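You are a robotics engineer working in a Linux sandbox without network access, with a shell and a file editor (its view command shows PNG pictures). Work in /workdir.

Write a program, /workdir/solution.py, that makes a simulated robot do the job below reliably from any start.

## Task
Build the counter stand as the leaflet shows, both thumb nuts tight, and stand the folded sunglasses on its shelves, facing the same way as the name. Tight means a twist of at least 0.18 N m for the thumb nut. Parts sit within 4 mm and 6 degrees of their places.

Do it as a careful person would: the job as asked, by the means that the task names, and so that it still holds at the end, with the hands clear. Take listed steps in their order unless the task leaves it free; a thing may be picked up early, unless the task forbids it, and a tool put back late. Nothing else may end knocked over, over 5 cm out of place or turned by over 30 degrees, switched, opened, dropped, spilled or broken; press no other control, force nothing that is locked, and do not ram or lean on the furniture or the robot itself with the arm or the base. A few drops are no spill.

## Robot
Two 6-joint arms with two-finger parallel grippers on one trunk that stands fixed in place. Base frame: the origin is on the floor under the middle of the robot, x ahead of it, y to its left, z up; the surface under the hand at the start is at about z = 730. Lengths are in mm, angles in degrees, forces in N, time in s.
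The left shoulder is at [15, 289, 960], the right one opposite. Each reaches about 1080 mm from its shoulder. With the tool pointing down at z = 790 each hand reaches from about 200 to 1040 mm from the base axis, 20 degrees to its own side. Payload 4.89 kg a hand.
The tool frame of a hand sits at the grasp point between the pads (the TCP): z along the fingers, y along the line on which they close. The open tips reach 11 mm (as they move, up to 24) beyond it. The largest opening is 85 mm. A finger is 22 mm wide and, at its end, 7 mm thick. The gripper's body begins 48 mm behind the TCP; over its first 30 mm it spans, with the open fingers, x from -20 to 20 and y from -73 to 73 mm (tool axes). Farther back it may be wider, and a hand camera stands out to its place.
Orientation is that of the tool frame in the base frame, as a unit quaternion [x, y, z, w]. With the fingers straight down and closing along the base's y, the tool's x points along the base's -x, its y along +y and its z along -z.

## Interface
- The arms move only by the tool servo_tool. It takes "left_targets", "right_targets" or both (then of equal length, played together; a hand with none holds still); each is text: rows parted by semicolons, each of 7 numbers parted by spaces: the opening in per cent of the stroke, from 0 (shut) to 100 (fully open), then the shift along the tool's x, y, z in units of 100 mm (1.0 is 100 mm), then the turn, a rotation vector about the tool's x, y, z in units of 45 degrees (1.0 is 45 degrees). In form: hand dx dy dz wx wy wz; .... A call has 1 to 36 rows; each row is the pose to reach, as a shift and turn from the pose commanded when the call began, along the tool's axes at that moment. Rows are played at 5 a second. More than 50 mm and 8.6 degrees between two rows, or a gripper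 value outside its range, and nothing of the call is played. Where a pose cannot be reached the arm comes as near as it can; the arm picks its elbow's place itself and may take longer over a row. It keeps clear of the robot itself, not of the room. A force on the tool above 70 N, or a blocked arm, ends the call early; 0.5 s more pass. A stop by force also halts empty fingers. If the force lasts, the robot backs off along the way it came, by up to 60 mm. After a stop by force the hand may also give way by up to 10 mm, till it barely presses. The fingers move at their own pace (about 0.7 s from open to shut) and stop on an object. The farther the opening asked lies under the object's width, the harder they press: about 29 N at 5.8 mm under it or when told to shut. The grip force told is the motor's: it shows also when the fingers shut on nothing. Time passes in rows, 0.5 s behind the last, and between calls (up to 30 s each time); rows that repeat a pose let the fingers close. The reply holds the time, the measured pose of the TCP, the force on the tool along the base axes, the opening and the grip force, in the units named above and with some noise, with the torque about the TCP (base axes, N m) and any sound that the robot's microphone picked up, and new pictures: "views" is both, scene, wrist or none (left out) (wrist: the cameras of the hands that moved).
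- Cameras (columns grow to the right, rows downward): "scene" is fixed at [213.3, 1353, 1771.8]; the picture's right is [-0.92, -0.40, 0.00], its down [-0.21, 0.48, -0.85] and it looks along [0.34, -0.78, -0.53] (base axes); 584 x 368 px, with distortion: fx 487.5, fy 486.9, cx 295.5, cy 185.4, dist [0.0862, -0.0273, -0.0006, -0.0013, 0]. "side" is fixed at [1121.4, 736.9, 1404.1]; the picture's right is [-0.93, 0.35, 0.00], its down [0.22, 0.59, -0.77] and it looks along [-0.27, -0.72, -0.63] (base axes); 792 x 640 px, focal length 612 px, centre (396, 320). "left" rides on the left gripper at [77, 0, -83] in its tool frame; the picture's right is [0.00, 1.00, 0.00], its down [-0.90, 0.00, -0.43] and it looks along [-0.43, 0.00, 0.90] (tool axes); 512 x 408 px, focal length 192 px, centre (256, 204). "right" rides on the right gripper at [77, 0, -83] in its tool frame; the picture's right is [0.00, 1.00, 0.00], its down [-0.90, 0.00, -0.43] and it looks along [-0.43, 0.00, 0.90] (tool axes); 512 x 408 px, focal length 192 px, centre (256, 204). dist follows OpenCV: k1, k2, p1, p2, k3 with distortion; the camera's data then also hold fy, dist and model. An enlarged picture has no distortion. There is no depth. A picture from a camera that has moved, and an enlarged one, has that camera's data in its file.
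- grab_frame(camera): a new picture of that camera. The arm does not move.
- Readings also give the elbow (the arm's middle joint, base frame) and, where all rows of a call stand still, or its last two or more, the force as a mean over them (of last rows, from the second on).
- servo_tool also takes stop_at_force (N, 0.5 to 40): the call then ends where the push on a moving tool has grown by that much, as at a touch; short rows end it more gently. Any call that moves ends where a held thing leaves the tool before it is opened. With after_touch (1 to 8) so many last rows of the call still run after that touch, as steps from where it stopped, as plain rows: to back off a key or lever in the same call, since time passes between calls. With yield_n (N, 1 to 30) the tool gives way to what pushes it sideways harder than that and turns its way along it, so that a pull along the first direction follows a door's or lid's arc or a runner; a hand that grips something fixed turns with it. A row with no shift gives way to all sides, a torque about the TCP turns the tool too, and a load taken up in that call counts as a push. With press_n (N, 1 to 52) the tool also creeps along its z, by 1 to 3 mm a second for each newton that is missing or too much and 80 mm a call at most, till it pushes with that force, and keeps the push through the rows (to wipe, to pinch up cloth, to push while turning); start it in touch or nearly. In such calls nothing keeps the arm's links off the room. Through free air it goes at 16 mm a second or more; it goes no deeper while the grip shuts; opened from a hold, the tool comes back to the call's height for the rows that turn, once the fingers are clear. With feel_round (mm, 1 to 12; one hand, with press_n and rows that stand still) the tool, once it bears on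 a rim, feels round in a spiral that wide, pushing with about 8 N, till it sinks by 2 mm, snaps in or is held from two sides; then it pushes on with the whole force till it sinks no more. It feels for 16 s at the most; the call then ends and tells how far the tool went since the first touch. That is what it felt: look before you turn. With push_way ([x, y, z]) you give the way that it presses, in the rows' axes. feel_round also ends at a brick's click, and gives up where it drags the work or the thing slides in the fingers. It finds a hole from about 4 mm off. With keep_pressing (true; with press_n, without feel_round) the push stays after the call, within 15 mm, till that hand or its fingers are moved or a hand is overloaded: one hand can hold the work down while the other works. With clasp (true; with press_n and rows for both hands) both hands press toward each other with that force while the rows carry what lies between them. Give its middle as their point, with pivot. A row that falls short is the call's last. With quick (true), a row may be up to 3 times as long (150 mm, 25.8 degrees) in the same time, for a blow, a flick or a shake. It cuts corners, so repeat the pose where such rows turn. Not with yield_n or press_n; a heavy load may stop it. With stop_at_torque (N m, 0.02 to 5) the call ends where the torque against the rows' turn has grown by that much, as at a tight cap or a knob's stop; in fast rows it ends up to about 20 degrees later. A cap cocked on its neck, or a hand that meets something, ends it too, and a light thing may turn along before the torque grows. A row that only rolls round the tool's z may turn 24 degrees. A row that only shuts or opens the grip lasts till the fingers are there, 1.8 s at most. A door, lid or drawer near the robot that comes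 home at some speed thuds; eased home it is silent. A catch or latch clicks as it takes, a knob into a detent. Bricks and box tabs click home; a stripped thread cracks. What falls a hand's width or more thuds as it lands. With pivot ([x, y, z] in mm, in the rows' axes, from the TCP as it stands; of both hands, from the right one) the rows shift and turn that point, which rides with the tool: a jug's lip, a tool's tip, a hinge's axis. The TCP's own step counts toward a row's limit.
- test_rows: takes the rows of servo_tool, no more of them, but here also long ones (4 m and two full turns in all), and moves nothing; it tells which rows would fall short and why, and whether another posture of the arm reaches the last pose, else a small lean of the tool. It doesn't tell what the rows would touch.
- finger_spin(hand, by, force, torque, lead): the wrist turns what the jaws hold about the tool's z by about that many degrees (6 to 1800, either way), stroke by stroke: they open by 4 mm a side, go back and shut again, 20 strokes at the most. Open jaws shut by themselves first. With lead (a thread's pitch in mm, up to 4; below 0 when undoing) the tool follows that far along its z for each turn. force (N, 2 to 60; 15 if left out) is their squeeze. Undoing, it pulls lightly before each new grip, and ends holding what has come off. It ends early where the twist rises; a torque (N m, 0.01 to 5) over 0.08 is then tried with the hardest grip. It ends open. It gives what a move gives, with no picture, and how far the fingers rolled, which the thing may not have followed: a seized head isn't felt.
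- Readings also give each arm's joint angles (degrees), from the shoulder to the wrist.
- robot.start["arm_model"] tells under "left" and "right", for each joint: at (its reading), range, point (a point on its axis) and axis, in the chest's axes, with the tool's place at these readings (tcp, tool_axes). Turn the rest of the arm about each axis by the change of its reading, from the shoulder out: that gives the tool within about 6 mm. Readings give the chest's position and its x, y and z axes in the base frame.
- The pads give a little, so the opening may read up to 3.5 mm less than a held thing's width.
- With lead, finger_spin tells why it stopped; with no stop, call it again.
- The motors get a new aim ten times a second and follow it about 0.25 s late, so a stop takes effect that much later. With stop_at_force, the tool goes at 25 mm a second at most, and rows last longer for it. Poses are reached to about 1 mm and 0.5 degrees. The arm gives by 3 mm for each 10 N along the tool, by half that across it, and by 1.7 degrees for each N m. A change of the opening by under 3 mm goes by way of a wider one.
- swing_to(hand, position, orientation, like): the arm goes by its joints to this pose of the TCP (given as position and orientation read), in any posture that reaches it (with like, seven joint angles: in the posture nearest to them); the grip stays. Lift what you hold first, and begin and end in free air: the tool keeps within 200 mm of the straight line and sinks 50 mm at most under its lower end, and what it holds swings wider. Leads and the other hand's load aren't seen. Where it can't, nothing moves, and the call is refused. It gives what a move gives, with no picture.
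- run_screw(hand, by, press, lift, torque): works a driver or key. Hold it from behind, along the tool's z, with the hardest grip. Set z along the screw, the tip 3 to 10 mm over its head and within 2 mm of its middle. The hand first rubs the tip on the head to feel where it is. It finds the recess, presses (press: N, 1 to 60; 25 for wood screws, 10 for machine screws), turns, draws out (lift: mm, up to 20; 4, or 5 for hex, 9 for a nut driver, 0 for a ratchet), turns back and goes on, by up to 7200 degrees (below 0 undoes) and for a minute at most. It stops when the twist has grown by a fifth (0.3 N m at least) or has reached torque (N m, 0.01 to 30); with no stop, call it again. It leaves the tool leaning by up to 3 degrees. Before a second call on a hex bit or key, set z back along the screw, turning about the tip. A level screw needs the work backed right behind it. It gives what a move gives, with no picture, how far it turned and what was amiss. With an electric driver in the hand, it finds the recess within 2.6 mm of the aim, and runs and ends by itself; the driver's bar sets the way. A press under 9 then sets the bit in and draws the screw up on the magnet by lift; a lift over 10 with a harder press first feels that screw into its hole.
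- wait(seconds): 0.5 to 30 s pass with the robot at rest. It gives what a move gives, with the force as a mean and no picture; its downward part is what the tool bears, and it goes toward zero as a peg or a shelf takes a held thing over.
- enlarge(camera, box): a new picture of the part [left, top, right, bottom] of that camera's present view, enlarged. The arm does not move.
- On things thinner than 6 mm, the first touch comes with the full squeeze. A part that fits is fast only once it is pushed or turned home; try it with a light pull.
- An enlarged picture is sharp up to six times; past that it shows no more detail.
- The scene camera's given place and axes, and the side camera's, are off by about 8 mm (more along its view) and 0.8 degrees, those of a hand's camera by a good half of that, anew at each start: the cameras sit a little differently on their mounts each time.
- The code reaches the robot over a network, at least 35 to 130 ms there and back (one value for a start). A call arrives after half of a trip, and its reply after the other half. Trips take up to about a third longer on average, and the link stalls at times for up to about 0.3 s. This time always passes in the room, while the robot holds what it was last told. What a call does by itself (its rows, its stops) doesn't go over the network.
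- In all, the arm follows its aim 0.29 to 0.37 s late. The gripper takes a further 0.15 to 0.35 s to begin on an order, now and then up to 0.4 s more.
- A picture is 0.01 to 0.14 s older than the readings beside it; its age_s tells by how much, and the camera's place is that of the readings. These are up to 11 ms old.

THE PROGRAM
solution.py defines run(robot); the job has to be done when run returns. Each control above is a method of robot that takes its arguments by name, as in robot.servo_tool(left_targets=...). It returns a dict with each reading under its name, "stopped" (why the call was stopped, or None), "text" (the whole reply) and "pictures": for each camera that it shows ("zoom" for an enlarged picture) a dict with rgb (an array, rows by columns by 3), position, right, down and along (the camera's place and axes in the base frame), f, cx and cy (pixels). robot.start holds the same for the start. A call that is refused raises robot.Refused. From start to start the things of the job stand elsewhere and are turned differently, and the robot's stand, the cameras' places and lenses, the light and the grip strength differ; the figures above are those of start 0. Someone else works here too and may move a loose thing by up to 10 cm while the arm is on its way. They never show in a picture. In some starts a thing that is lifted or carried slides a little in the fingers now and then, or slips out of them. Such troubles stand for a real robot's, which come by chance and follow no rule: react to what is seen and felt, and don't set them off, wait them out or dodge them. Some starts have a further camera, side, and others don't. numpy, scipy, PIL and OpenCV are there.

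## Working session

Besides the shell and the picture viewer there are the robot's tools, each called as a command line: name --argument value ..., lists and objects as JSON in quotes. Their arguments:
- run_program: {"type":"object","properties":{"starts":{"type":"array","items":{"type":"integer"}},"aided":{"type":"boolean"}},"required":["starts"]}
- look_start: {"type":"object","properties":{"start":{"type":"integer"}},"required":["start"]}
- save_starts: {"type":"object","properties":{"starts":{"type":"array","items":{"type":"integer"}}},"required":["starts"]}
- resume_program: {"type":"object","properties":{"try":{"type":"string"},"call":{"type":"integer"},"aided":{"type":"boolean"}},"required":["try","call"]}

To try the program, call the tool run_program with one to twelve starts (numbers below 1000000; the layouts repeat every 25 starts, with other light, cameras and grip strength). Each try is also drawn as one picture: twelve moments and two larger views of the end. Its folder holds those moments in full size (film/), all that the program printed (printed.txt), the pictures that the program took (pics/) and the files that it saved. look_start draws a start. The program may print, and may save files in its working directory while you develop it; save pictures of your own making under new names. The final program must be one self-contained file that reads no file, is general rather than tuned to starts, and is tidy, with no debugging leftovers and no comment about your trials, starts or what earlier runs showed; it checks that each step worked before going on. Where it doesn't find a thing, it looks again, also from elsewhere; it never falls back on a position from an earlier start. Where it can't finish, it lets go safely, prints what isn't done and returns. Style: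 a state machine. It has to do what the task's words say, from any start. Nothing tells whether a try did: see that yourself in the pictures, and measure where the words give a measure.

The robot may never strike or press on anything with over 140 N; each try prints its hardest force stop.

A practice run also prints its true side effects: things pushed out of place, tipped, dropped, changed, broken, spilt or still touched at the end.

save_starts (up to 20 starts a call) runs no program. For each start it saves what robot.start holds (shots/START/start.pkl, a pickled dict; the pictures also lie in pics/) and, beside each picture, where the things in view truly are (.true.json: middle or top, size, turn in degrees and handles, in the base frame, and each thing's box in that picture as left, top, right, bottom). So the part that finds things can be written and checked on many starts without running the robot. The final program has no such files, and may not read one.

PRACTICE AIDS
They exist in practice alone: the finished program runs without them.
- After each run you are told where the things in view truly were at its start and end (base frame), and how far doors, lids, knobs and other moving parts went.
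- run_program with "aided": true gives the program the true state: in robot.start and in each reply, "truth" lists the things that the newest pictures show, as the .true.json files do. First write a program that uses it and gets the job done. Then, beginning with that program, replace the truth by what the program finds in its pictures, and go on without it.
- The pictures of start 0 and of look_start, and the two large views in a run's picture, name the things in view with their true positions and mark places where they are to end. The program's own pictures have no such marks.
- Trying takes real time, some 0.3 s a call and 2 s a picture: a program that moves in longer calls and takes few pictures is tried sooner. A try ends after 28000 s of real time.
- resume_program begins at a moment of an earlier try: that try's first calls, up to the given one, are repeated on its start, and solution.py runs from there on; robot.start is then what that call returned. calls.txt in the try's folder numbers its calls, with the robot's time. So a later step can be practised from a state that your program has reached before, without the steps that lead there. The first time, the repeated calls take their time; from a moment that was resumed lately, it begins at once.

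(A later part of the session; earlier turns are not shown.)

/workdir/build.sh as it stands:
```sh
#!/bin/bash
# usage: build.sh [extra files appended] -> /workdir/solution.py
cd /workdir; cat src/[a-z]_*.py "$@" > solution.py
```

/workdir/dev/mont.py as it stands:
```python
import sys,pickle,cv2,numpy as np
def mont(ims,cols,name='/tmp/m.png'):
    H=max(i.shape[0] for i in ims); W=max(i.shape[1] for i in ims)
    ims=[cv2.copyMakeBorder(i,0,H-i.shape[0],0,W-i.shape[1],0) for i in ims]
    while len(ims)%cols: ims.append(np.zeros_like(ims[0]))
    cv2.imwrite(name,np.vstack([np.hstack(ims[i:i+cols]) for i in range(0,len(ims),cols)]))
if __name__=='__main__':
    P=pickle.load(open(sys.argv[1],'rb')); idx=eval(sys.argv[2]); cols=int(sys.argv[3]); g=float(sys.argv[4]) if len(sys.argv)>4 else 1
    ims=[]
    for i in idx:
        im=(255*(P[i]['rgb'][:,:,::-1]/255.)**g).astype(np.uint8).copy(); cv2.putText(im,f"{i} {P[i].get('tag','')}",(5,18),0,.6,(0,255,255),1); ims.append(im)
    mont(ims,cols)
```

```bash
cd /workdir && grep -n -A40 "READ_NAME" runs/012_start0/printed.txt | head -90; echo ------; grep -n -B12 -A6 "did not arrive" runs/012_start2/printed.txt | head -50; echo -----; grep -n -B10 -A6 "farther than" runs/012_start3/printed.txt | cut -c1-260 | head -50
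```

```text
255:1135 READ_NAME board
256-     #132 measure board q0.80 a0.88 s2.12 shift [-4.1  0.4  0. ] [ 0.   0.  -1.2] | true [-0.4  0.5  0. ] yaw 1 tilt 0
257-     lettering 2.00
258-     lettering 0.00
259-     plan board right put down 5.4 spot (62, 0, 19) w 28 skew 22 lean 30 cpu 2
260-1162 APPROACH board
261-     #133 measure board q0.93 a0.91 s0.76 shift [-1.  -0.4  0. ] [0.  0.  0.6] | true [0.5 0.9 0. ] yaw 0 tilt 0
262-1171 TAKE board
263-     #134 measure board q0.82 a0.87 s0.64 shift [-0.3 -0.4  0. ] [0. 0. 0.] | true [0.8 1.3 0. ] yaw 0 tilt 0
264-     clasp w 31.0 28.9 F [-2.8  0.4  6.2]
265-     plan board right put down 2.3 spot (62, 0, 19) w 28 skew 0 lean 30 cpu 2
266-1183 PUT_DOWN board
267-     #135 measure board q0.84 a0.88 s1.39 shift [-2.3 -0.  -1.5] [-0.1 -0.2 -0.8] | true [-0.1  0.4  0.6] yaw 0 tilt 0
268-     #136 measure board q0.85 a0.88 s1.39 shift [-2.3  0.  -1.5] [-0.1 -0.2 -0.8] | true [-0.1  0.4  0.6] yaw 0 tilt 0
269-       > the force on the tool changed by as much as was   F [0.5 0.1 0.2] tz 0.01 w 28.0 28.4 {'stop_at_force': 3}
270-     plan board right seat 0.0 spot (0, 0, 19) w 28 skew 0 lean 0 cpu 0
271-1209 APPROACH board
272-     #137 measure board q0.98 a0.91 s0.82 shift [-1.  -1.6  0. ] [ 0.   0.  -0.6] | true [0.  1.6 0. ] yaw -0 tilt 0
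273-1217 TAKE board
274-     #138 measure board q0.91 a0.84 s0.75 shift [0.1 0.4 0. ] [0. 0. 0.] | true [-0.1  1.2  0. ] yaw -0 tilt 0
275-     clasp w 28.1 29.3 F [-1.2  0.7  1.3]
276-     plan board right seat 0.0 spot (0, 0, 19) w 28 skew 0 lean 0 cpu 0
277-1230 MOUNT board
278-       > the held thing left the tool; the commanded pose at [-207.3   -6.6  -41.3] 41 F [ 1.   0.2 -1.3] tz 0.03 w 0.1 22.0 {}
279-mount: the board slipped out of the hand
280-1232 RECOVER board
281-1232 SEARCH board
282-     #139 measure board q0.70 a-0.11 s1.81 shift [-10.3 -10.1   0. ] [0.  0.  2.2] | true [-22.7 -22.2  -2. ] yaw 0 tilt 90
283-     #140 find board q0.93 a0.87 s2.05 at [ 735.9 -401.   744. ] up [ 0. -1.  0.] | true [ 0.  -0.4  0. ] yaw 0 tilt 90
284-     plan board right seat 0.0 spot (0, 0, 19) w 28 skew 0 lean 0 cpu 0
285:1256 READ_NAME board
286-     #141 measure board q0.92 a0.87 s1.91 shift [ 0.4 -0.6  0. ] [ 0.  -0.   0.1] | true [-0.4  0.3  0. ] yaw -0 tilt 90
287-     lettering 2.00
288-     lettering 0.00
289-1281 GIVE_UP board
290-1281 RECOVER board
291-Not done: board, orange glasses, white glasses
292-.
293-.
294-.
295-.
296-.
297-.
298-.
299-.
300-.
301-.
302-.
303-.
304-.
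305-.
306-.
307-.
308-.
309-.
310-.
311-.
312-.
313-.
314-.
315-.
316-.
317-.
318-.
319-.
320-.
321-.
322-.
323-.
324-.
325-.
------
140-       > - at [-0.   0.1  0.6] -87 F [-0.5 -0.2 -0.6] tz 0.0 w 26.2 8.8 {'stop_at_torque': 0.1}
141-       > - at [-0.2 -0.3  1. ] -87 F [-1.  -0.8  0.2] tz 0.0 w 25.7 5.9 {'stop_at_torque': 0.1}
142-       > - at [ 0.3 -0.4  0.9] -87 F [-0.3 -1.1  2.1] tz 0.02 w 26.1 9.1 {'stop_at_torque': 0.1}
143-       > - at [ 0.4 -0.5  1.9] -87 F [-0.1 -0.7  2.8] tz 0.03 w 26.2 10.2 {'stop_at_torque': 0.1}
144-       > - at [-0.1 -1.3  0.8] -87 F [-0.4 -0.1 -0.2] tz 0.08 w 25.8 9.7 {'stop_at_torque': 0.1}
145-       > the torque grew by the amount asked; the command at [-1.5 -1.   1.9] 37 F [-1.  -0.6  0.3] tz -0.2 w 26.1 10.8 {'stop_at_torque': 0.1}
146-       > the torque grew by the amount asked; the command at [ 0.5 -0.8  2.8] 59 F [0.  0.8 0.2] tz 0.02 w 27.7 30.8 {'stop_at_torque': 0.26}
147-       > the torque grew by the amount asked; the command at [ 0.5 -0.5  2.1] 62 F [-0.7 -0.2 -0.3] tz 0.04 w 26.7 30.4 {'stop_at_torque': 0.26}
148- 744 RELEASE nut
149-     #89 measure nut q0.94 a0.39 s1.94 shift [-0.7 -0.7  0. ] [ 0.1 -0.4  0.1] | true [ 0.4  0.6 -0.5] yaw 156 tilt 1
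150-     plan upright left seat 0.3 spot (0, 0, 162) w 18 skew 0 lean 30 cpu 0
151- 752 APPROACH upright
152:approach: the right arm did not arrive
153- 758 RECOVER upright
154-     plan upright left seat 0.3 spot (0, 0, 162) w 18 skew 0 lean 30 cpu 0
155- 758 APPROACH upright
156-     #90 measure upright q0.72 a0.49 s0.44 shift [ 1.2 -0.3 -0.5] [ 0.2  0.5 -0.4] | true [-0.6  0.   0.2] yaw 0 tilt 0
157- 766 TAKE upright
158-     #91 measure upright q0.83 a0.33 s0.48 shift [-0.   0.   0.2] [-0.1  0.  -0.2] | true [-0.5  0.1  0. ] yaw 0 tilt 0
--
965-.
966-.
967-.
968-.
969-.
970-.
971-.
972-.
973-.
974-.
975-.
976-t=1160 done 12/12
977:758 approach: the right arm did not arrive
978-758 recover upright
-----
150-       > - at [-2.1 -1.1 -3.8] -40 F [ 0.2 -0.3  2.7] tz 0.0 w 26.1 5.8 {'stop_at_torque': 0.1}
151-       > - at [-2.5 -0.5 -3.4] -40 F [-0.4 -0.8  1.1] tz 0.01 w 26.1 6.0 {'stop_at_torque': 0.1}
152-       > - at [-2.8 -0.9 -4. ] -40 F [-0.4 -1.5 -0.9] tz 0.03 w 27.4 10.6 {'stop_at_torque': 0.1}
153-       > the torque grew by the amount asked; the command at [-1.5 -1.2 -2.8] 105 F [ 1.2  0.2 -0.4] tz -0.05 w 27.9 10.7 {'stop_at_torque': 0.1}
154-       > the torque grew by the amount asked; the command at [-1.9  0.2  1.9] 73 F [-0.2 -0.2 -0.7] tz -0.01 w 26.0 24.8 {'stop_at_torque': 0.26}
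155-       > the torque grew by the amount asked; the command at [-0.8  0.6  2. ] 104 F [-0.4  0.1 -0.3] tz -0.02 w 27.6 25.2 {'stop_at_torque': 0.26}
156- 815 RELEASE nut
157-     #89 measure nut q0.82 a0.40 s2.15 shift [ 2.  -1.7 -1.2] [ 0.3 -0.3  0.1] | true [-2.2  1.6  0.8] yaw -134 tilt 1
158-     plan upright left seat 0.4 spot (0, 0, 162) w 18 skew 0 lean 30 cpu 0
159- 824 APPROACH upright
160:approach: row 1 steps farther than a row can; nothing moved
161- 824 RECOVER upright
162-     plan upright left seat 0.4 spot (0, 0, 162) w 18 skew 0 lean 30 cpu 0
163- 824 APPROACH upright
164-     #90 measure upright q0.93 a0.36 s0.72 shift [ 0.5 -0.1 -0.8] [-0.1 -0.2  0.7] | true [-1.1 -0.4  0.3] yaw 0 tilt 0
165- 836 TAKE upright
166-     #91 measure upright q1.00 a0.35 s0.73 shift [-0.  -0.1  0.1] [-0.3  0.   0. ] | true [-1.4 -0.3  0.2] yaw 0 tilt 0
--
989-.
990-.
991-.
992-.
993-.
994-.
995-.
996-.
997-.
998-t=1296 done 12/12
999:824 approach: row 1 steps farther than a row can; nothing moved
1000-824 recover upright
1001-1252 search mirror
```

```bash
cd /workdir && ls runs/012_start2 | head; awk '{print}' runs/012_start2/calls.txt | cut -c1-200 | grep -n -E " 7(4[4-9]|5[0-9])\.[0-9]" | head -20; echo; cut -c1-200 runs/012_start3/calls.txt | grep -n -E " 8(1[5-9]|2[0-6])\.[0-9]" | head -20; head -c 600 runs/012_start2/calls.txt
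```

```text
calls.txt
cases.pkl
film
film.png
pics
printed.txt
solution.py
388:388 744.9 s servo_tool
389:389 746.4 s servo_tool
390:390 747.5 s wait
391:391 747.6 s enlarge
392:392 747.8 s enlarge
393:393 752.3 s servo_tool
394:394 758.1 s servo_tool

406:406 816.7 s servo_tool
407:407 818.0 s servo_tool
408:408 819.0 s wait
409:409 819.1 s enlarge
410:410 819.2 s enlarge
411:411 824.5 s servo_tool
1 2.3 s servo_tool
2 3.5 s wait
3 3.6 s enlarge
4 5.5 s servo_tool
5 6.7 s wait
6 6.8 s enlarge
7 9.5 s servo_tool
8 10.6 s wait
9 10.8 s enlarge
10 12.7 s servo_tool
11 13.8 s wait
12 14.0 s enlarge
13 18.2 s servo_tool
14 20.3 s servo_tool
15 21.5 s wait
16 21.6 s enlarge
17 23.6 s servo_tool
18 24.7 s wait
19 24.9 s enlarge
20 27.4 s servo_tool
21 28.6 s wait
22 28.7 s enlarge
23 30.7 s servo_tool
24 31.8 s wait
25 31.9 s enlarge
26 35.8 s servo_tool
27 68.0 s servo_tool
28 69.2 s wait
29 69.3 s enlarge
30 72.7 s servo_tool
31 73.8 s wait
32 73.9 s enlarge
33 79.0 s servo_tool
34 80.5 s ser
```

```bash
cd /workdir && grep -l "left the tool" runs/*/printed.txt; grep -h -B3 -A3 "left the tool" runs/*/printed.txt | cut -c1-220 | head -60; grep -h -B14 -A8 "does not go down" runs/012_start6/printed.txt | cut -c1-220 | head -50; grep -h -A14 "MOUNT mirror" runs/012_start2/printed.txt | cut -c1-220
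```

```text
runs/010_start0/printed.txt
runs/010_start6/printed.txt
runs/012_start0/printed.txt
t=130 shelf right seat cost 0.1  spot (0, 0, 14) w 24 lean 0
    shut: w 24.1 F [-0.2  0.4 -0.8] grip 29.1 off [-0.6 -0.4  1.9]
    lifted: w 24.1 F [-0.2  0.4 -0.8]
      stop: stopped in row 8 (right hand): the held thing left the tool; the commanded pose is now the measured one
Traceback (most recent call last):
  File "solution.py", line 873, in run
    try: job(c)
--
    ~~~~~~~~^^^^^^^^^^^
  File "solution.py", line 810, in travel
    raise Trouble(f"the {arm.name} arm did not arrive: {stopped}")
<run_path>.Trouble: the right arm did not arrive: stopped in row 8 (right hand): the held thing left the tool; the commanded pose is now the measured one

--
t=353 nut right seat cost 0.4  spot (0, 0, 10.5) w 27.3 lean nan
    shut: w 26.0 F [ 0.2 -0.9  0.3] grip 25.9 off [ 1.3 -0.7  1.7]
    lifted: w 26.0 F [ 0.1  0.1 -0.4]
      stop: stopped in row 8 (right hand): the held thing left the tool; the commanded pose is now the measured one
Traceback (most recent call last):
  File "solution.py", line 873, in run
    try: job(c)
--
    ~~~~~~~~^^^^^^^^^^^
  File "solution.py", line 810, in travel
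    raise Trouble(f"the {arm.name} arm did not arrive: {stopped}")
<run_path>.Trouble: the right arm did not arrive: stopped in row 8 (right hand): the held thing left the tool; the commanded pose is now the measured one

--
     clasp w 66.3 29.3 F [-0.2 -0.4  1.9]
     plan shelf right seat 0.6 spot (0, -21, 8) w 66 skew 0 lean 15 cpu 0
 367 MOUNT shelf
       > the held thing left the tool; the commanded pose heard: thud at [-274.2 -198.6  -23.2] -129 F [ 0.8 -1.  -1.5] tz 0.0 w 0.0 23.2 {}
mount: the shelf slipped out of the hand
 370 RECOVER shelf
 370 SEARCH shelf
--
     clasp w 28.1 29.3 F [-1.2  0.7  1.3]
     plan board right seat 0.0 spot (0, 0, 19) w 28 skew 0 lean 0 cpu 0
1230 MOUNT board
       > the held thing left the tool; the commanded pose at [-207.3   -6.6  -41.3] 41 F [ 1.   0.2 -1.3] tz 0.03 w 0.1 22.0 {}
mount: the board slipped out of the hand
1232 RECOVER board
1232 SEARCH board
1171 APPROACH upright
     #137 measure upright q0.93 a0.34 s0.65 shift [ 0.8  0.1 -0.4] [-0.5  0.1  0.1] | true [2.7 0.  0.7] yaw -0 tilt 0
1176 TAKE upright
     #138 measure upright q0.97 a0.38 s0.66 shift [-0.1  0.5  0.4] [ 0.1 -0.2  0.1] | true [3.1 0.3 0.4] yaw -0 tilt 0
     clasp w 18.2 25.7 F [-0.5  0.1  0.4]
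     plan upright right seat 0.1 spot (0, 0, 162) w 18 skew 0 lean 15 cpu 0
1188 MOUNT upright
     #139 measure upright q0.78 a0.44 s1.41 shift [-1.7  1.3 -2.6] [ 0.5 -0.4  1.1] | true [ 2.5 -1.4 -1.6] yaw 2 tilt 0
     #140 measure upright q0.80 a0.45 s1.41 shift [-1.8  1.3 -2.9] [ 0.5 -0.4  1.1] | true [ 2.5 -1.4 -2. ] yaw 2 tilt 0
     #141 measure foot q0.90 a0.45 s0.67 shift [-0.4 -0.7 -0.3] [ 0.   0.  -0.2] | true [-0.8 -0.6 -0. ] yaw -0 tilt 0
       > the force on the tool changed by as much as was  at [ 0.6 -2.6 29.8] -0 F [-0.3 -0.7  1.6] tz 0.0 w 18.2 26.0 {'stop_at_force': 6}
       > - at [-0.6 -3.9 29.1] -1 F [0.1 1.3 6.9] tz 0.01 w 18.2 26.1 {'press_n': 8}
       > - at [-3.7 -4.6 28.2] -1 F [0.4 1.8 6.4] tz 0.0 w 18.2 25.6 {'press_n': 8}
       > - at [-5.8 -5.  27.1] -1 F [-0.3  0.4  6.7] tz -0.03 w 18.2 26.0 {'press_n': 8}
mount: the upright does not go down to its place
1258 RECOVER upright
     plan upright right seat 0.1 spot (0, 0, 162) w 18 skew 0 lean 15 cpu 0
1263 MOUNT upright
     #142 measure upright q0.90 a0.46 s1.31 shift [0.6 0.1 0.3] [-0.2 -1.7  0.4] | true [ 1.7 -1.   1.5] yaw 2 tilt 2
     #143 measure upright q0.88 a0.48 s1.28 shift [ 0.1  0.1 -2.2] [-0.3 -1.7  0.4] | true [ 1.7 -1.  -1.1] yaw 2 tilt 2
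     #144 measure foot q0.84 a0.31 s0.60 shift [0.4 1.  0.5] [0.  0.  0.1] | true [ 1.  -1.5 -0.8] yaw -0 tilt 0
       > the force on the tool changed by as much as was  at [ 0.6  0.1 -1.3] -1 F [-1.7 -0.2  0.1] tz -0.1 w 18.2 25.6 {'stop_at_force': 6}
1279 RELEASE upright
--
.
.
.
.
.
.
.
.
.
.
t=1570 done 12/12
662 put_back nut
719 put_back nut
780 put_back nut
1258 mount: the upright does not go down to its place
1258 recover upright
 873 MOUNT mirror
     #104 measure mirror q0.85 a0.26 s1.65 shift [ 3.8 -0.3 -1.3] [-0.1  0.1 -0. ] | true [ 0.8 -2.6 -0.4] yaw -180 tilt 0
     #105 measure mirror q0.89 a0.26 s1.66 shift [ 1.7 -0.3 -0.7] [-0.   0.1  0.1] | true [ 0.2 -0.5 -0.4] yaw -180 tilt 0
     #106 measure upright q0.84 a0.60 s0.42 shift [ 0.1 -0.2 -0. ] [-0.   0.4 -0.4] | true [-0.  -0.2 -0.5] yaw -0 tilt 0
     #107 measure upright q0.87 a0.43 s0.53 shift [-0.  -0.  -0.1] [ 0.1 -0.1  0.2] | true [-0.4 -0.5 -0.4] yaw 0 tilt 0
       > the force on the tool changed by as much as was  at [ 0.1 -0.8  1.5] 0 F [-1.   2.6 -0.4] tz 0.04 w 3.9 27.9 {'stop_at_force': 6}
 895 RELEASE mirror
     #108 measure mirror q0.88 a0.26 s0.98 shift [0.1 3.4 3.3] [-0.4  0.9 -0.9] | true [ 3.6  0.2 -3.8] yaw -179 tilt 0
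     plan mirror right seat 0.0 spot (0, 0, 116) w 4 skew 0 lean 0 cpu 1
 903 APPROACH mirror
     #109 measure mirror q0.98 a0.67 s0.31 shift [ 0.1 -3.7  0.2] [0.7 0.1 1.1] | true [-0.4 -1.1 -4. ] yaw -180 tilt 0
 914 TAKE mirror
     #110 measure mirror q0.95 a0.55 s0.22 shift [-0.  -0.6 -0.1] [ 0.   0.  -0.1] | true [-1.  -1.3 -3.9] yaw -180 tilt 0
     clasp w 3.8 27.8 F [-0.6  0.3 -0.5]
     plan mirror right seat 0.0 spot (0, 0, 116) w 4 skew 0 lean 0 cpu 0
 929 MOUNT mirror
     #111 measure mirror q0.81 a0.27 s1.48 shift [-2.8  1.4  3.2] [-0.2  1.  -0.1] | true [-1.5  0.  -0.3] yaw 180 tilt 1
     #112 measure mirror q0.82 a0.27 s1.48 shift [-2.8  1.4  3.2] [-0.2  1.  -0.1] | true [-1.5  0.1 -0.3] yaw 180 tilt 1
     #113 measure upright q0.94 a0.58 s0.63 shift [0.1 0.2 0.2] [-0.1  0.   0.3] | true [ 0.2  0.3 -0.7] yaw 0 tilt 0
     #114 measure upright q0.81 a0.57 s0.55 shift [0.1 0.  0. ] [ 0.   0.1 -0.3] | true [-0.6 -0.3 -0.5] yaw 1 tilt 0
       > the force on the tool changed by as much as was  at [0.6 0.3 1.1] -0 F [ 1.2 -3.   0.5] tz 0.01 w 3.8 27.5 {'stop_at_force': 6}
 948 RELEASE mirror
     #115 measure mirror q0.89 a0.29 s0.97 shift [0.  0.1 0.3] [-0.1  0.1 -0.3] | true [-1.  -0.1 -0.7] yaw -179 tilt 0
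     plan board right seat 0.0 spot (0, 0, 116) w 4 skew 0 lean 0 cpu 0
 958 READ_NAME board
     #116 measure board q0.83 a0.85 s2.14 shift [-0.6  2.1  0. ] [0. 0. 0.] | true [-0.8  0.3  0. ] yaw -0 tilt 0
     lettering 2.00
     lettering 0.00
     plan board right seat 0.5 spot (0, 0, 19) w 28 skew 0 lean 30 cpu 0
 986 APPROACH board
```

```bash
cd /workdir && awk '$1+0>=600 && $1+0<=900 {p=1} $1+0>900 && /^ ?[0-9]+ [A-Z]/ {p=0} p' runs/012_start6/printed.txt | grep -v "^\.$" | grep -v "stop_at_torque" | cut -c1-200 | head -80; grep -A14 "367 MOUNT shelf" runs/012_start0/printed.txt | cut -c1-200
```

```text
 609 MOUNT nut
     #89 measure nut q0.78 a0.35 s1.36 shift [ 4.6  0.9 -2.1] [-0.2 -2.1 -0. ] | true [ 5.1  4.4 -2.6] yaw -22 tilt 0
     #90 measure nut q0.85 a0.50 s1.37 shift [ 6.4  0.8 -0.8] [ -0.3 -12.5  -0.1] | true [ 5.   4.  -1.7] yaw -22 tilt 0
     plan nut right seat 0.8 spot (0, 0, 15) w 27.3 skew 0 lean 12 cpu 0
 626 MOUNT nut
     #91 measure nut q0.96 a0.51 s1.59 shift [-5.8 -0.8  1.7] [ 0.4 11.4 -0.1] | true [-0.5 -0.5 -0.1] yaw -177 tilt 12
     #92 measure nut q0.74 a0.48 s1.52 shift [-9.8  0.2  2. ] [-0.  12.9  0. ] | true [-2.7  2.7  0.9] yaw -177 tilt 12
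     plan nut right seat 0.1 spot (0, 0, 15) w 27.3 skew 0 lean 1 cpu 0
 645 MOUNT nut
     #93 measure nut q0.80 a0.41 s1.44 shift [ 4.6 -0.2  2. ] [ 0.2  1.4 -0. ] | true [3.2 5.8 0.8] yaw -22 tilt 1
     #94 measure nut q0.80 a0.53 s1.42 shift [ 7.   0.7 -2.1] [ -0.2 -18.6  -0. ] | true [ 3.9  4.  -3.9] yaw -22 tilt 1
 662 PUT_BACK nut
     #95 measure nut q0.81 a0.61 s1.98 shift [-4.2 -0.2  5.2] [ 0.2 -8.1  0. ] | true [ 0.  -1.1  2.5] yaw -24 tilt 19
     #96 measure nut q0.87 a0.66 s1.68 shift [-6.5 -0.5  4.5] [-0.  23.2 -0.1] | true [ 1.2 -1.4 -1.3] yaw -24 tilt 19
       > the force on the tool changed by as much as was   F [-0.5 -0.2  0.4] tz 0.01 w 25.9 25.6 {'stop_at_force': 3}
     plan nut right seat 0.3 spot (0, 0, 15) w 27.3 skew 0 lean 0 cpu 2
 688 APPROACH nut
     #97 measure nut q0.90 a0.67 s1.23 shift [-0.9 -1.4  0. ] [0. 0. 1.] | true [ 2.1 -1.2  0. ] yaw -24 tilt 0
 694 TAKE nut
     #98 measure nut q0.98 a0.71 s1.16 shift [-0.4 -0.6  0. ] [0.  0.  0.2] | true [ 2.5 -0.6  0. ] yaw -23 tilt 0
     clasp w 27.4 25.6 F [ 0.3 -0.2  0.5]
     plan nut right seat 0.1 spot (0, 0, 15) w 27.3 skew 0 lean 0 cpu 0
 704 MOUNT nut
     #99 measure nut q0.81 a0.41 s1.59 shift [4.8 0.4 0.9] [-0. -1. -0.] | true [2.3 4.9 0.7] yaw -101 tilt 0
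     #100 measure nut q0.79 a0.55 s1.65 shift [6.2 1.2 2.6] [ -0.1 -38.3  -0.1] | true [ 2.3 -0.6 -0.8] yaw -101 tilt 0
 719 PUT_BACK nut
     #101 measure nut q0.81 a0.62 s1.93 shift [ 0.7  0.4 -1.3] [-0.1  4.1 -0. ] | true [ 0.2 -1.1 -2.2] yaw -99 tilt 38
     #102 measure nut q0.82 a0.64 s1.91 shift [ 0.5  0.5 -1.1] [0.1 6.5 0.2] | true [ 0.5 -1.3 -2.1] yaw -99 tilt 38
       > the force on the tool changed by as much as was   F [ 0.4 -0.6  0.1] tz 0.0 w 26.2 25.7 {'stop_at_force': 3}
     plan nut right seat 0.3 spot (0, 0, 15) w 27.3 skew 0 lean 0 cpu 2
 746 APPROACH nut
     #103 measure nut q0.78 a0.60 s1.23 shift [-6.2  2.1  0. ] [0.  0.  0.7] | true [ 0.3 -0.3  0. ] yaw -113 tilt 0
 752 TAKE nut
     #104 measure nut q0.95 a0.67 s1.16 shift [-2.7  0.5  0. ] [ 0.   0.  -0.2] | true [ 3.  -0.8  0. ] yaw -113 tilt 0
     clasp w 27.7 25.6 F [-0.9  0.4  1. ]
     plan nut right seat 0.1 spot (0, 0, 15) w 27.3 skew 0 lean 0 cpu 0
 765 MOUNT nut
     #105 measure nut q0.81 a0.44 s1.58 shift [ 1.2  1.5 -0.3] [-0.1  0.9  0. ] | true [ 2.9  0.3 -0.3] yaw 170 tilt 1
     #106 measure nut q0.83 a0.56 s1.49 shift [ 7.4  1.4 -0.7] [ -0.2 -25.   -0. ] | true [ 3.   1.2 -1.6] yaw 170 tilt 1
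 780 PUT_BACK nut
     #107 measure nut q0.83 a0.68 s1.97 shift [ 0.5  0.2 -0.5] [ 0.  -3.6  0.1] | true [ 0.6 -1.2 -2.5] yaw 168 tilt 25
     #108 measure nut q0.85 a0.68 s1.97 shift [ 0.4  0.2 -0.3] [ 0.1 -4.   0.1] | true [ 0.5 -1.1 -2.2] yaw 168 tilt 25
       > the force on the tool changed by as much as was   F [-0.4 -0.3 -1.8] tz 0.0 w 26.9 25.7 {'stop_at_force': 3}
     plan nut right seat 0.3 spot (0, 0, 15) w 27.3 skew 0 lean 0 cpu 2
 807 APPROACH nut
     #109 measure nut q0.95 a0.67 s1.22 shift [-3.6  1.1  0. ] [0.  0.  0.2] | true [-0.2 -0.4  0. ] yaw 166 tilt 0
 812 TAKE nut
     #110 measure nut q0.98 a0.69 s1.15 shift [0.5 0.9 0. ] [ 0.   0.  -0.1] | true [-0.7 -1.4  0. ] yaw 166 tilt 0
     clasp w 25.9 25.4 F [-0.8  0.2  0.2]
     plan nut right seat 0.1 spot (0, 0, 15) w 27.3 skew 0 lean 0 cpu 0
 823 MOUNT nut
     #111 measure nut q0.81 a0.37 s1.54 shift [ 4.3 -0.1  2.6] [-0.   0.9 -0. ] | true [1.5 4.3 0.9] yaw -157 tilt 0
     #112 measure nut q0.87 a0.54 s1.60 shift [5.2 0.9 2.8] [ -0.2 -25.4  -0. ] | true [ 1.8  0.2 -0.2] yaw -157 tilt 0
     plan nut right seat 0.9 spot (0, 0, 15) w 27.3 skew 0 lean 25 cpu 0
 840 MOUNT nut
     #113 measure nut q0.73 a0.29 s1.96 shift [ 0.5  0.6 -0.4] [-0.2 -0.8 -0. ] | true [-0.7 -0.1 -0.4] yaw 51 tilt 26
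     #114 measure nut q0.78 a0.48 s1.54 shift [-12.5   0.6   2.8] [ 0.3 29.2  0.2] | true [-2.   5.1  4. ] yaw 54 tilt 26
     plan nut right seat 0.0 spot (0, 0, 15) w 27.3 skew 0 lean 4 cpu 1
 858 MOUNT nut
     #115 measure nut q0.65 a0.52 s1.19 shift [-0.6 -0.6  0.9] [ 0.1 -1.2  0.1] | true [-5.  -4.   1.2] yaw 152 tilt 3
     #116 measure nut q0.82 a0.68 s1.04 shift [-4.6  0.1  1.7] [ 0.1 16.9 -0. ] | true [-4.3 -4.4  3.4] yaw 151 tilt 3
     plan nut right seat 0.2 spot (0, 0, 15) w 27.3 skew 0 lean 21 cpu 0
 877 MOUNT nut
     #117 measure nut q0.78 a0.36 s1.47 shift [ 7.9  0.7 -4.7] [-0.4 -5.1 -0.1] | true [ 3.5 -0.4 -0.6] yaw 178 tilt 21
     #118 measure nut q0.81 a0.44 s1.60 shift [12.   0.2 -1.2] [  0.1 -19.3  -0.1] | true [ 3.1 -0.1  0.5] yaw 177 tilt 21
     plan nut right seat 0.1 spot (0, 0, 15) w 27.3 skew 0 lean 1 cpu 0
 892 MOUNT nut
     #119 measure nut q0.87 a0.57 s1.30 shift [-1.3 -0.1  2.7] [ 0.  -3.6  0. ] | true [ 0.1 -1.7  2. ] yaw 151 tilt 1
     #120 measure nut q0.71 a0.64 s1.03 shift [-4.7 -0.6 -1.2] [ 0.2 18.2 -0. ] | true [ 1.1 -0.6 -2.5] yaw 150 tilt 1
     plan nut right seat 1.2 spot (0, 0, 15) w 27.3 skew 0 lean 20 cpu 0
662 put_back nut
719 put_back nut
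780 put_back nut
1258 mount: the upright does not go down to its place
1258 recover upright
 367 MOUNT shelf
       > the held thing left the tool; the commanded pose heard: thud at [-274.2 -198.6  -23.2] -129 F [ 0.8 -1.  -1.5] tz 0.0 w 0.0 23.2 {}
mount: the shelf slipped out of the hand
 370 RECOVER shelf
 370 SEARCH shelf
     #71 measure shelf q0.57 a0.32 s2.20 shift [3.2 3.5 0. ] [0.  0.  5.2] | true [ 0.7 25.   0. ] yaw 5 tilt 0
     #72 find shelf q0.87 a0.81 s2.31 at [ 972.9 -410.   730. ] up [0. 0. 1.] | true [0.9 0.1 0. ] yaw -0 tilt 0
     plan shelf right seat 0.8 spot (0, -21, 8) w 66 skew 0 lean 15 cpu 0
 394 APPROACH shelf
     #73 measure shelf q0.91 a0.88 s1.08 shift [ 0.5 -0.5  0. ] [0.  0.  0.1] | true [0.4 0.6 0. ] yaw -1 tilt 0
 404 TAKE shelf
     #74 measure shelf q0.90 a0.85 s0.98 shift [-0.3  0.1  0. ] [0.  0.  0.1] | true [0.7 0.5 0. ] yaw -1 tilt 0
     clasp w 65.9 28.6 F [-0.2  0.2  0.4]
     plan shelf right seat 0.6 spot (0, -21, 8) w 66 skew 0 lean 15 cpu 0
 416 MOUNT shelf
```

```bash
cd /workdir && ./build.sh dev/log.py && cd dev && python bench.py '012_start2' "c['shape']=='mirror'" 0 && python cl.py 012_start2 '[108,109,115]' 1.0 3
```

```text
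import 1.5
_start2 #102 approach  mirror         err 0.9 (was 0.8) q0.95 a0.64 s0.45 (was q0.93 a0.63) [-0.88  0.26 -0.22  0.4   3.  ] tilt 3 doubt 3
_start2 #103 take      mirror         err 0.3 (was 0.3) q1.00 a0.67 s0.49 (was q1.00 a0.67) [-0.09  0.01 -0.27  0.38  3.  ] tilt 3 doubt 2
_start2 #104 mount     mirror         err 0.2 (was 2.7) q0.81 a0.31 s1.68 (was q0.85 a0.26) [  -0.21   -0.14    0.01 -179.58    0.  ] tilt 0 doubt 4
_start2 #105 mount     mirror         err 1.2 (was 0.7) q0.78 a0.30 s1.68 (was q0.89 a0.26) [   0.14   -1.22    0.   -179.64    0.  ] tilt 0 doubt 12
_start2 #108 release   mirror         err 0.7 (was 5.2) q0.94 a0.26 s0.98 (was q0.88 a0.26) [  -0.67   -0.14    0.3  -179.84    0.  ] tilt 0 doubt 3
_start2 #109 approach  mirror         err 4.0 (was 4.1) q0.96 a0.62 s0.32 (was q0.98 a0.67) [   0.14   -0.95   -3.88 -179.62    0.  ] tilt 1 doubt 3
_start2 #110 take      mirror         err 4.1 (was 4.2) q0.96 a0.56 s0.22 (was q0.95 a0.55) [  -0.02   -1.07   -3.96 -179.58    0.  ] tilt 1 doubt 2
_start2 #111 mount     mirror         err 0.3 (was 1.5) q0.74 a0.33 s1.48 (was q0.81 a0.27) [ -0.18  -0.23  -0.14 179.34   1.  ] tilt 1 doubt 4
_start2 #112 mount     mirror         err 0.6 (was 1.5) q0.79 a0.34 s1.48 (was q0.82 a0.27) [ -0.39  -0.2   -0.48 179.35   1.  ] tilt 1 doubt 12
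_start2 #115 release   mirror         err 1.4 (was 1.2) q0.87 a0.27 s0.98 (was q0.89 a0.29) [  -0.24   -0.02   -1.4  -179.19    0.  ] tilt 0 doubt 3
_start2 #144 inspect   mirror         err 1.9 (was 2.2) q0.89 a0.23 s0.06 (was q0.89 a0.36) [  -1.01   -1.36   -0.95 -179.08    0.  ] tilt 0 doubt 2
11 median 0.9460671368093603 1.503155675454741 >2: 2 5
import 1.6
```

View /tmp/m.png

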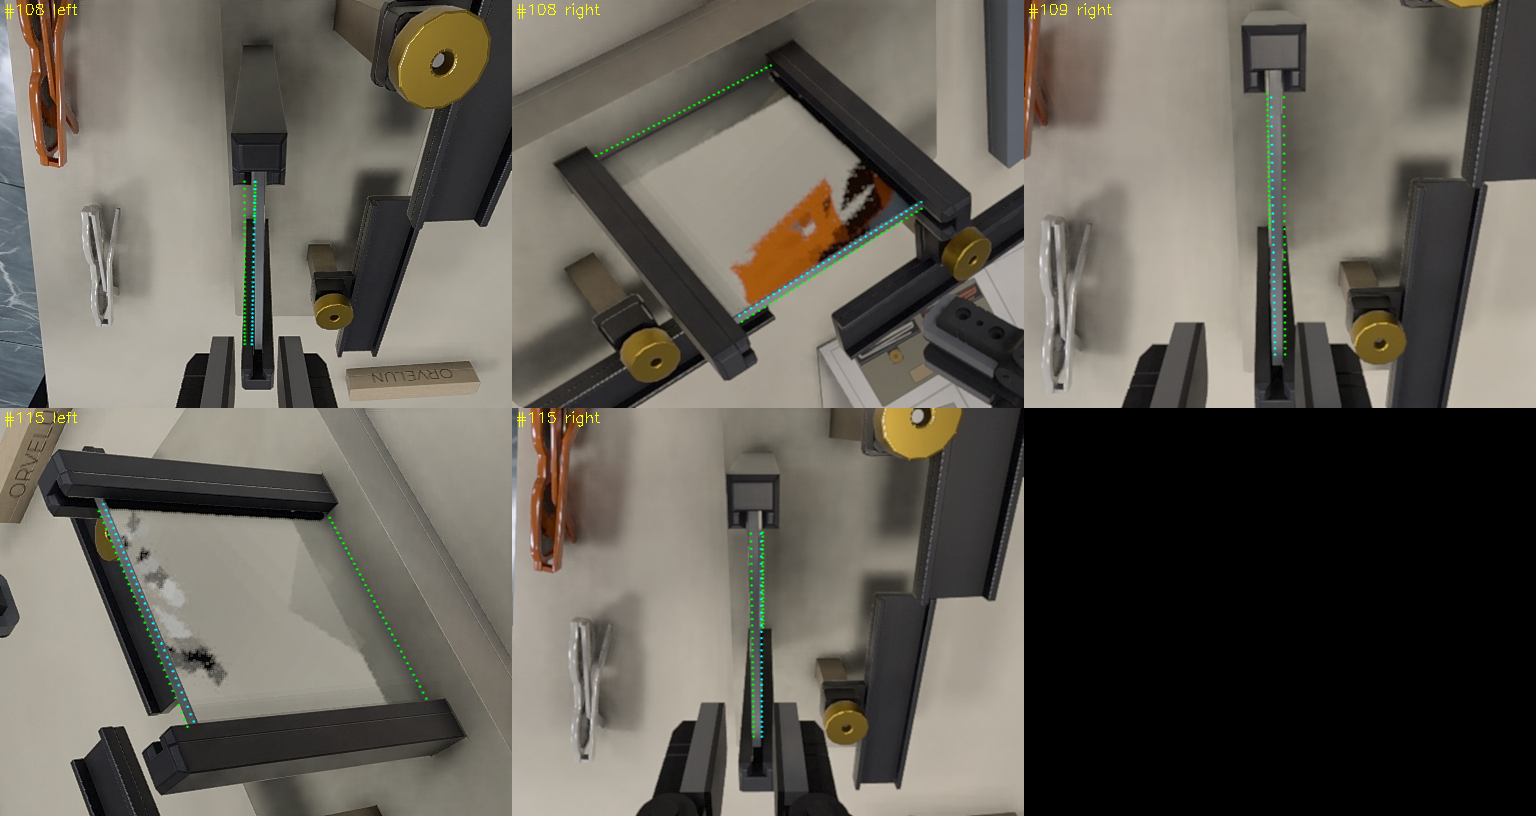

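```bash
cd /workdir/dev && python cl.py 012_start0 '[140,141]' 1.3 2; cat vl.py | head -50
```

```text
import 1.6
from off import *
import types
from mont import mont
SHAPE=SHAPES
class A:
    def __init__(s,n): s.name=n; s.camera_error=np.zeros(6); s.load=None; s.landmarks=[]; s.table_tone=np.zeros(3,np.float32)
def pic_of(p,arms):
    m=p['mount']; return Picture(dict(rgb=cv2.imdecode(p['png'],1),position=m[:3,3],right=m[:3,0],down=m[:3,1],along=m[:3,2],f=p['focal'],cx=p['centre'][0]+.5,cy=p['centre'][1]+.5),arms[p['arm']],p['screens'])
def load(run):
    C=pickle.load(open(f'/workdir/runs/{run}/cases.pkl','rb')); arms={n:A(n) for n in('left','right')}
    for c in C:
        c['P']=[pic_of(p,arms) for p in c['pics']]; c['T']=[Thing(n,T) for n,T in c['things']]
    return C,arms
def solids(T,*wo): return np.concatenate([np.zeros((0,4,4))]+[t.pose@t.shape.solids for t in T if t not in wo])
def draw(pic,items,k=1.0,g=.7,boxes=None,crop=None,label=None):
    im=cv2.resize((255*(pic.rgb[:,:,::-1]/255.)**g).astype(np.uint8),None,fx=k,fy=k,interpolation=cv2.INTER_CUBIC)
    for shape,pose,*col in items:
        w=showing(shape.edges,place_of(inv(pose)@pic.camera)); P=carry(pose,shape.edges[:,0])
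        hid=hidden(place_of(pic.camera),P,np.concatenate([pose@shape.solids]+([pic.screens,boxes] if boxes is not None else [])))
        for u,ww in zip(((pic.project(P)+.5)*k-.5)[~hid],w[~hid]):
            if ww>0 and abs(u).max()<5000: cv2.circle(im,tuple(np.round(u*16).astype(int)),10,col[0] if col else ((0,255,0) if ww>.7 else (255,255,0)),-1,cv2.LINE_AA,4)
    if crop:
        u=pic.project(carry(items[0][1],items[0][0].corners))*k; lo=np.clip(u.min(0)-crop,0,None).astype(int); hi=(u.max(0)+crop).astype(int); im=im[lo[1]:hi[1],lo[0]:hi[0]].copy()
    if label: cv2.putText(im,label,(3,14),0,.5,(0,255,255),1)
    return im
import os
def cal(run):
    C,arms=load(run); T=C[0]['T']; foot=[t for t in T if t.name=='foot'][0]
    f=f'/tmp/cal_{run}.pkl'
    for n,a in arms.items():
        P=[p for p in C[0]['P'] if p.arm is a]; v=[]
        for p in P:
            u=p.project(np.array([(x,y,730) for x in range(640,1000,10) for y in range(-500,400,10)],float)); u=u[p.within(u)]
            v.append(sample(p.tone,u[None])[0])
        v=np.concatenate(v); a.table_tone=(np.median(v-v[:,1:2],0)+np.median(v[:,1])).astype(np.float32)
    if not os.path.exists(f):
        g=Guess(FOOT,foot.pose,foot.pose,np.array([10,10,1,.05,.05,3.]))
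        r=g.polish(C[1]['P']+C[0]['P'],solids(T,foot),np.zeros(6),(12,12,8,8,5,3,2,1.5,1,1),list(arms.values()))
        pickle.dump((r.pose,{n:a.camera_error for n,a in arms.items()}),open(f,'wb'))
    pose,E=pickle.load(open(f,'rb'))
    for n,a in arms.items(): a.camera_error=E[n]
    for c in C:
        for t in c['T']:
            if t.name=='foot': t.pose=pose
    return C,arms
def rect(pic,pose,axes,rng,k=5,g=.7):
    # rectified view on a plane of the part: origin o, axes a,b
    o,a,b=axes; U,V=np.meshgrid(np.arange(rng[0],rng[1],1/k),np.arange(rng[3],rng[2],-1/k))
    im=sample(pic.rgb,pic.project(carry(pose,np.array(o)+U[...,None]*a+V[...,None]*b)))
    im=(255*(im[:,:,::-1]/255.)**g).astype(np.uint8).copy()
```

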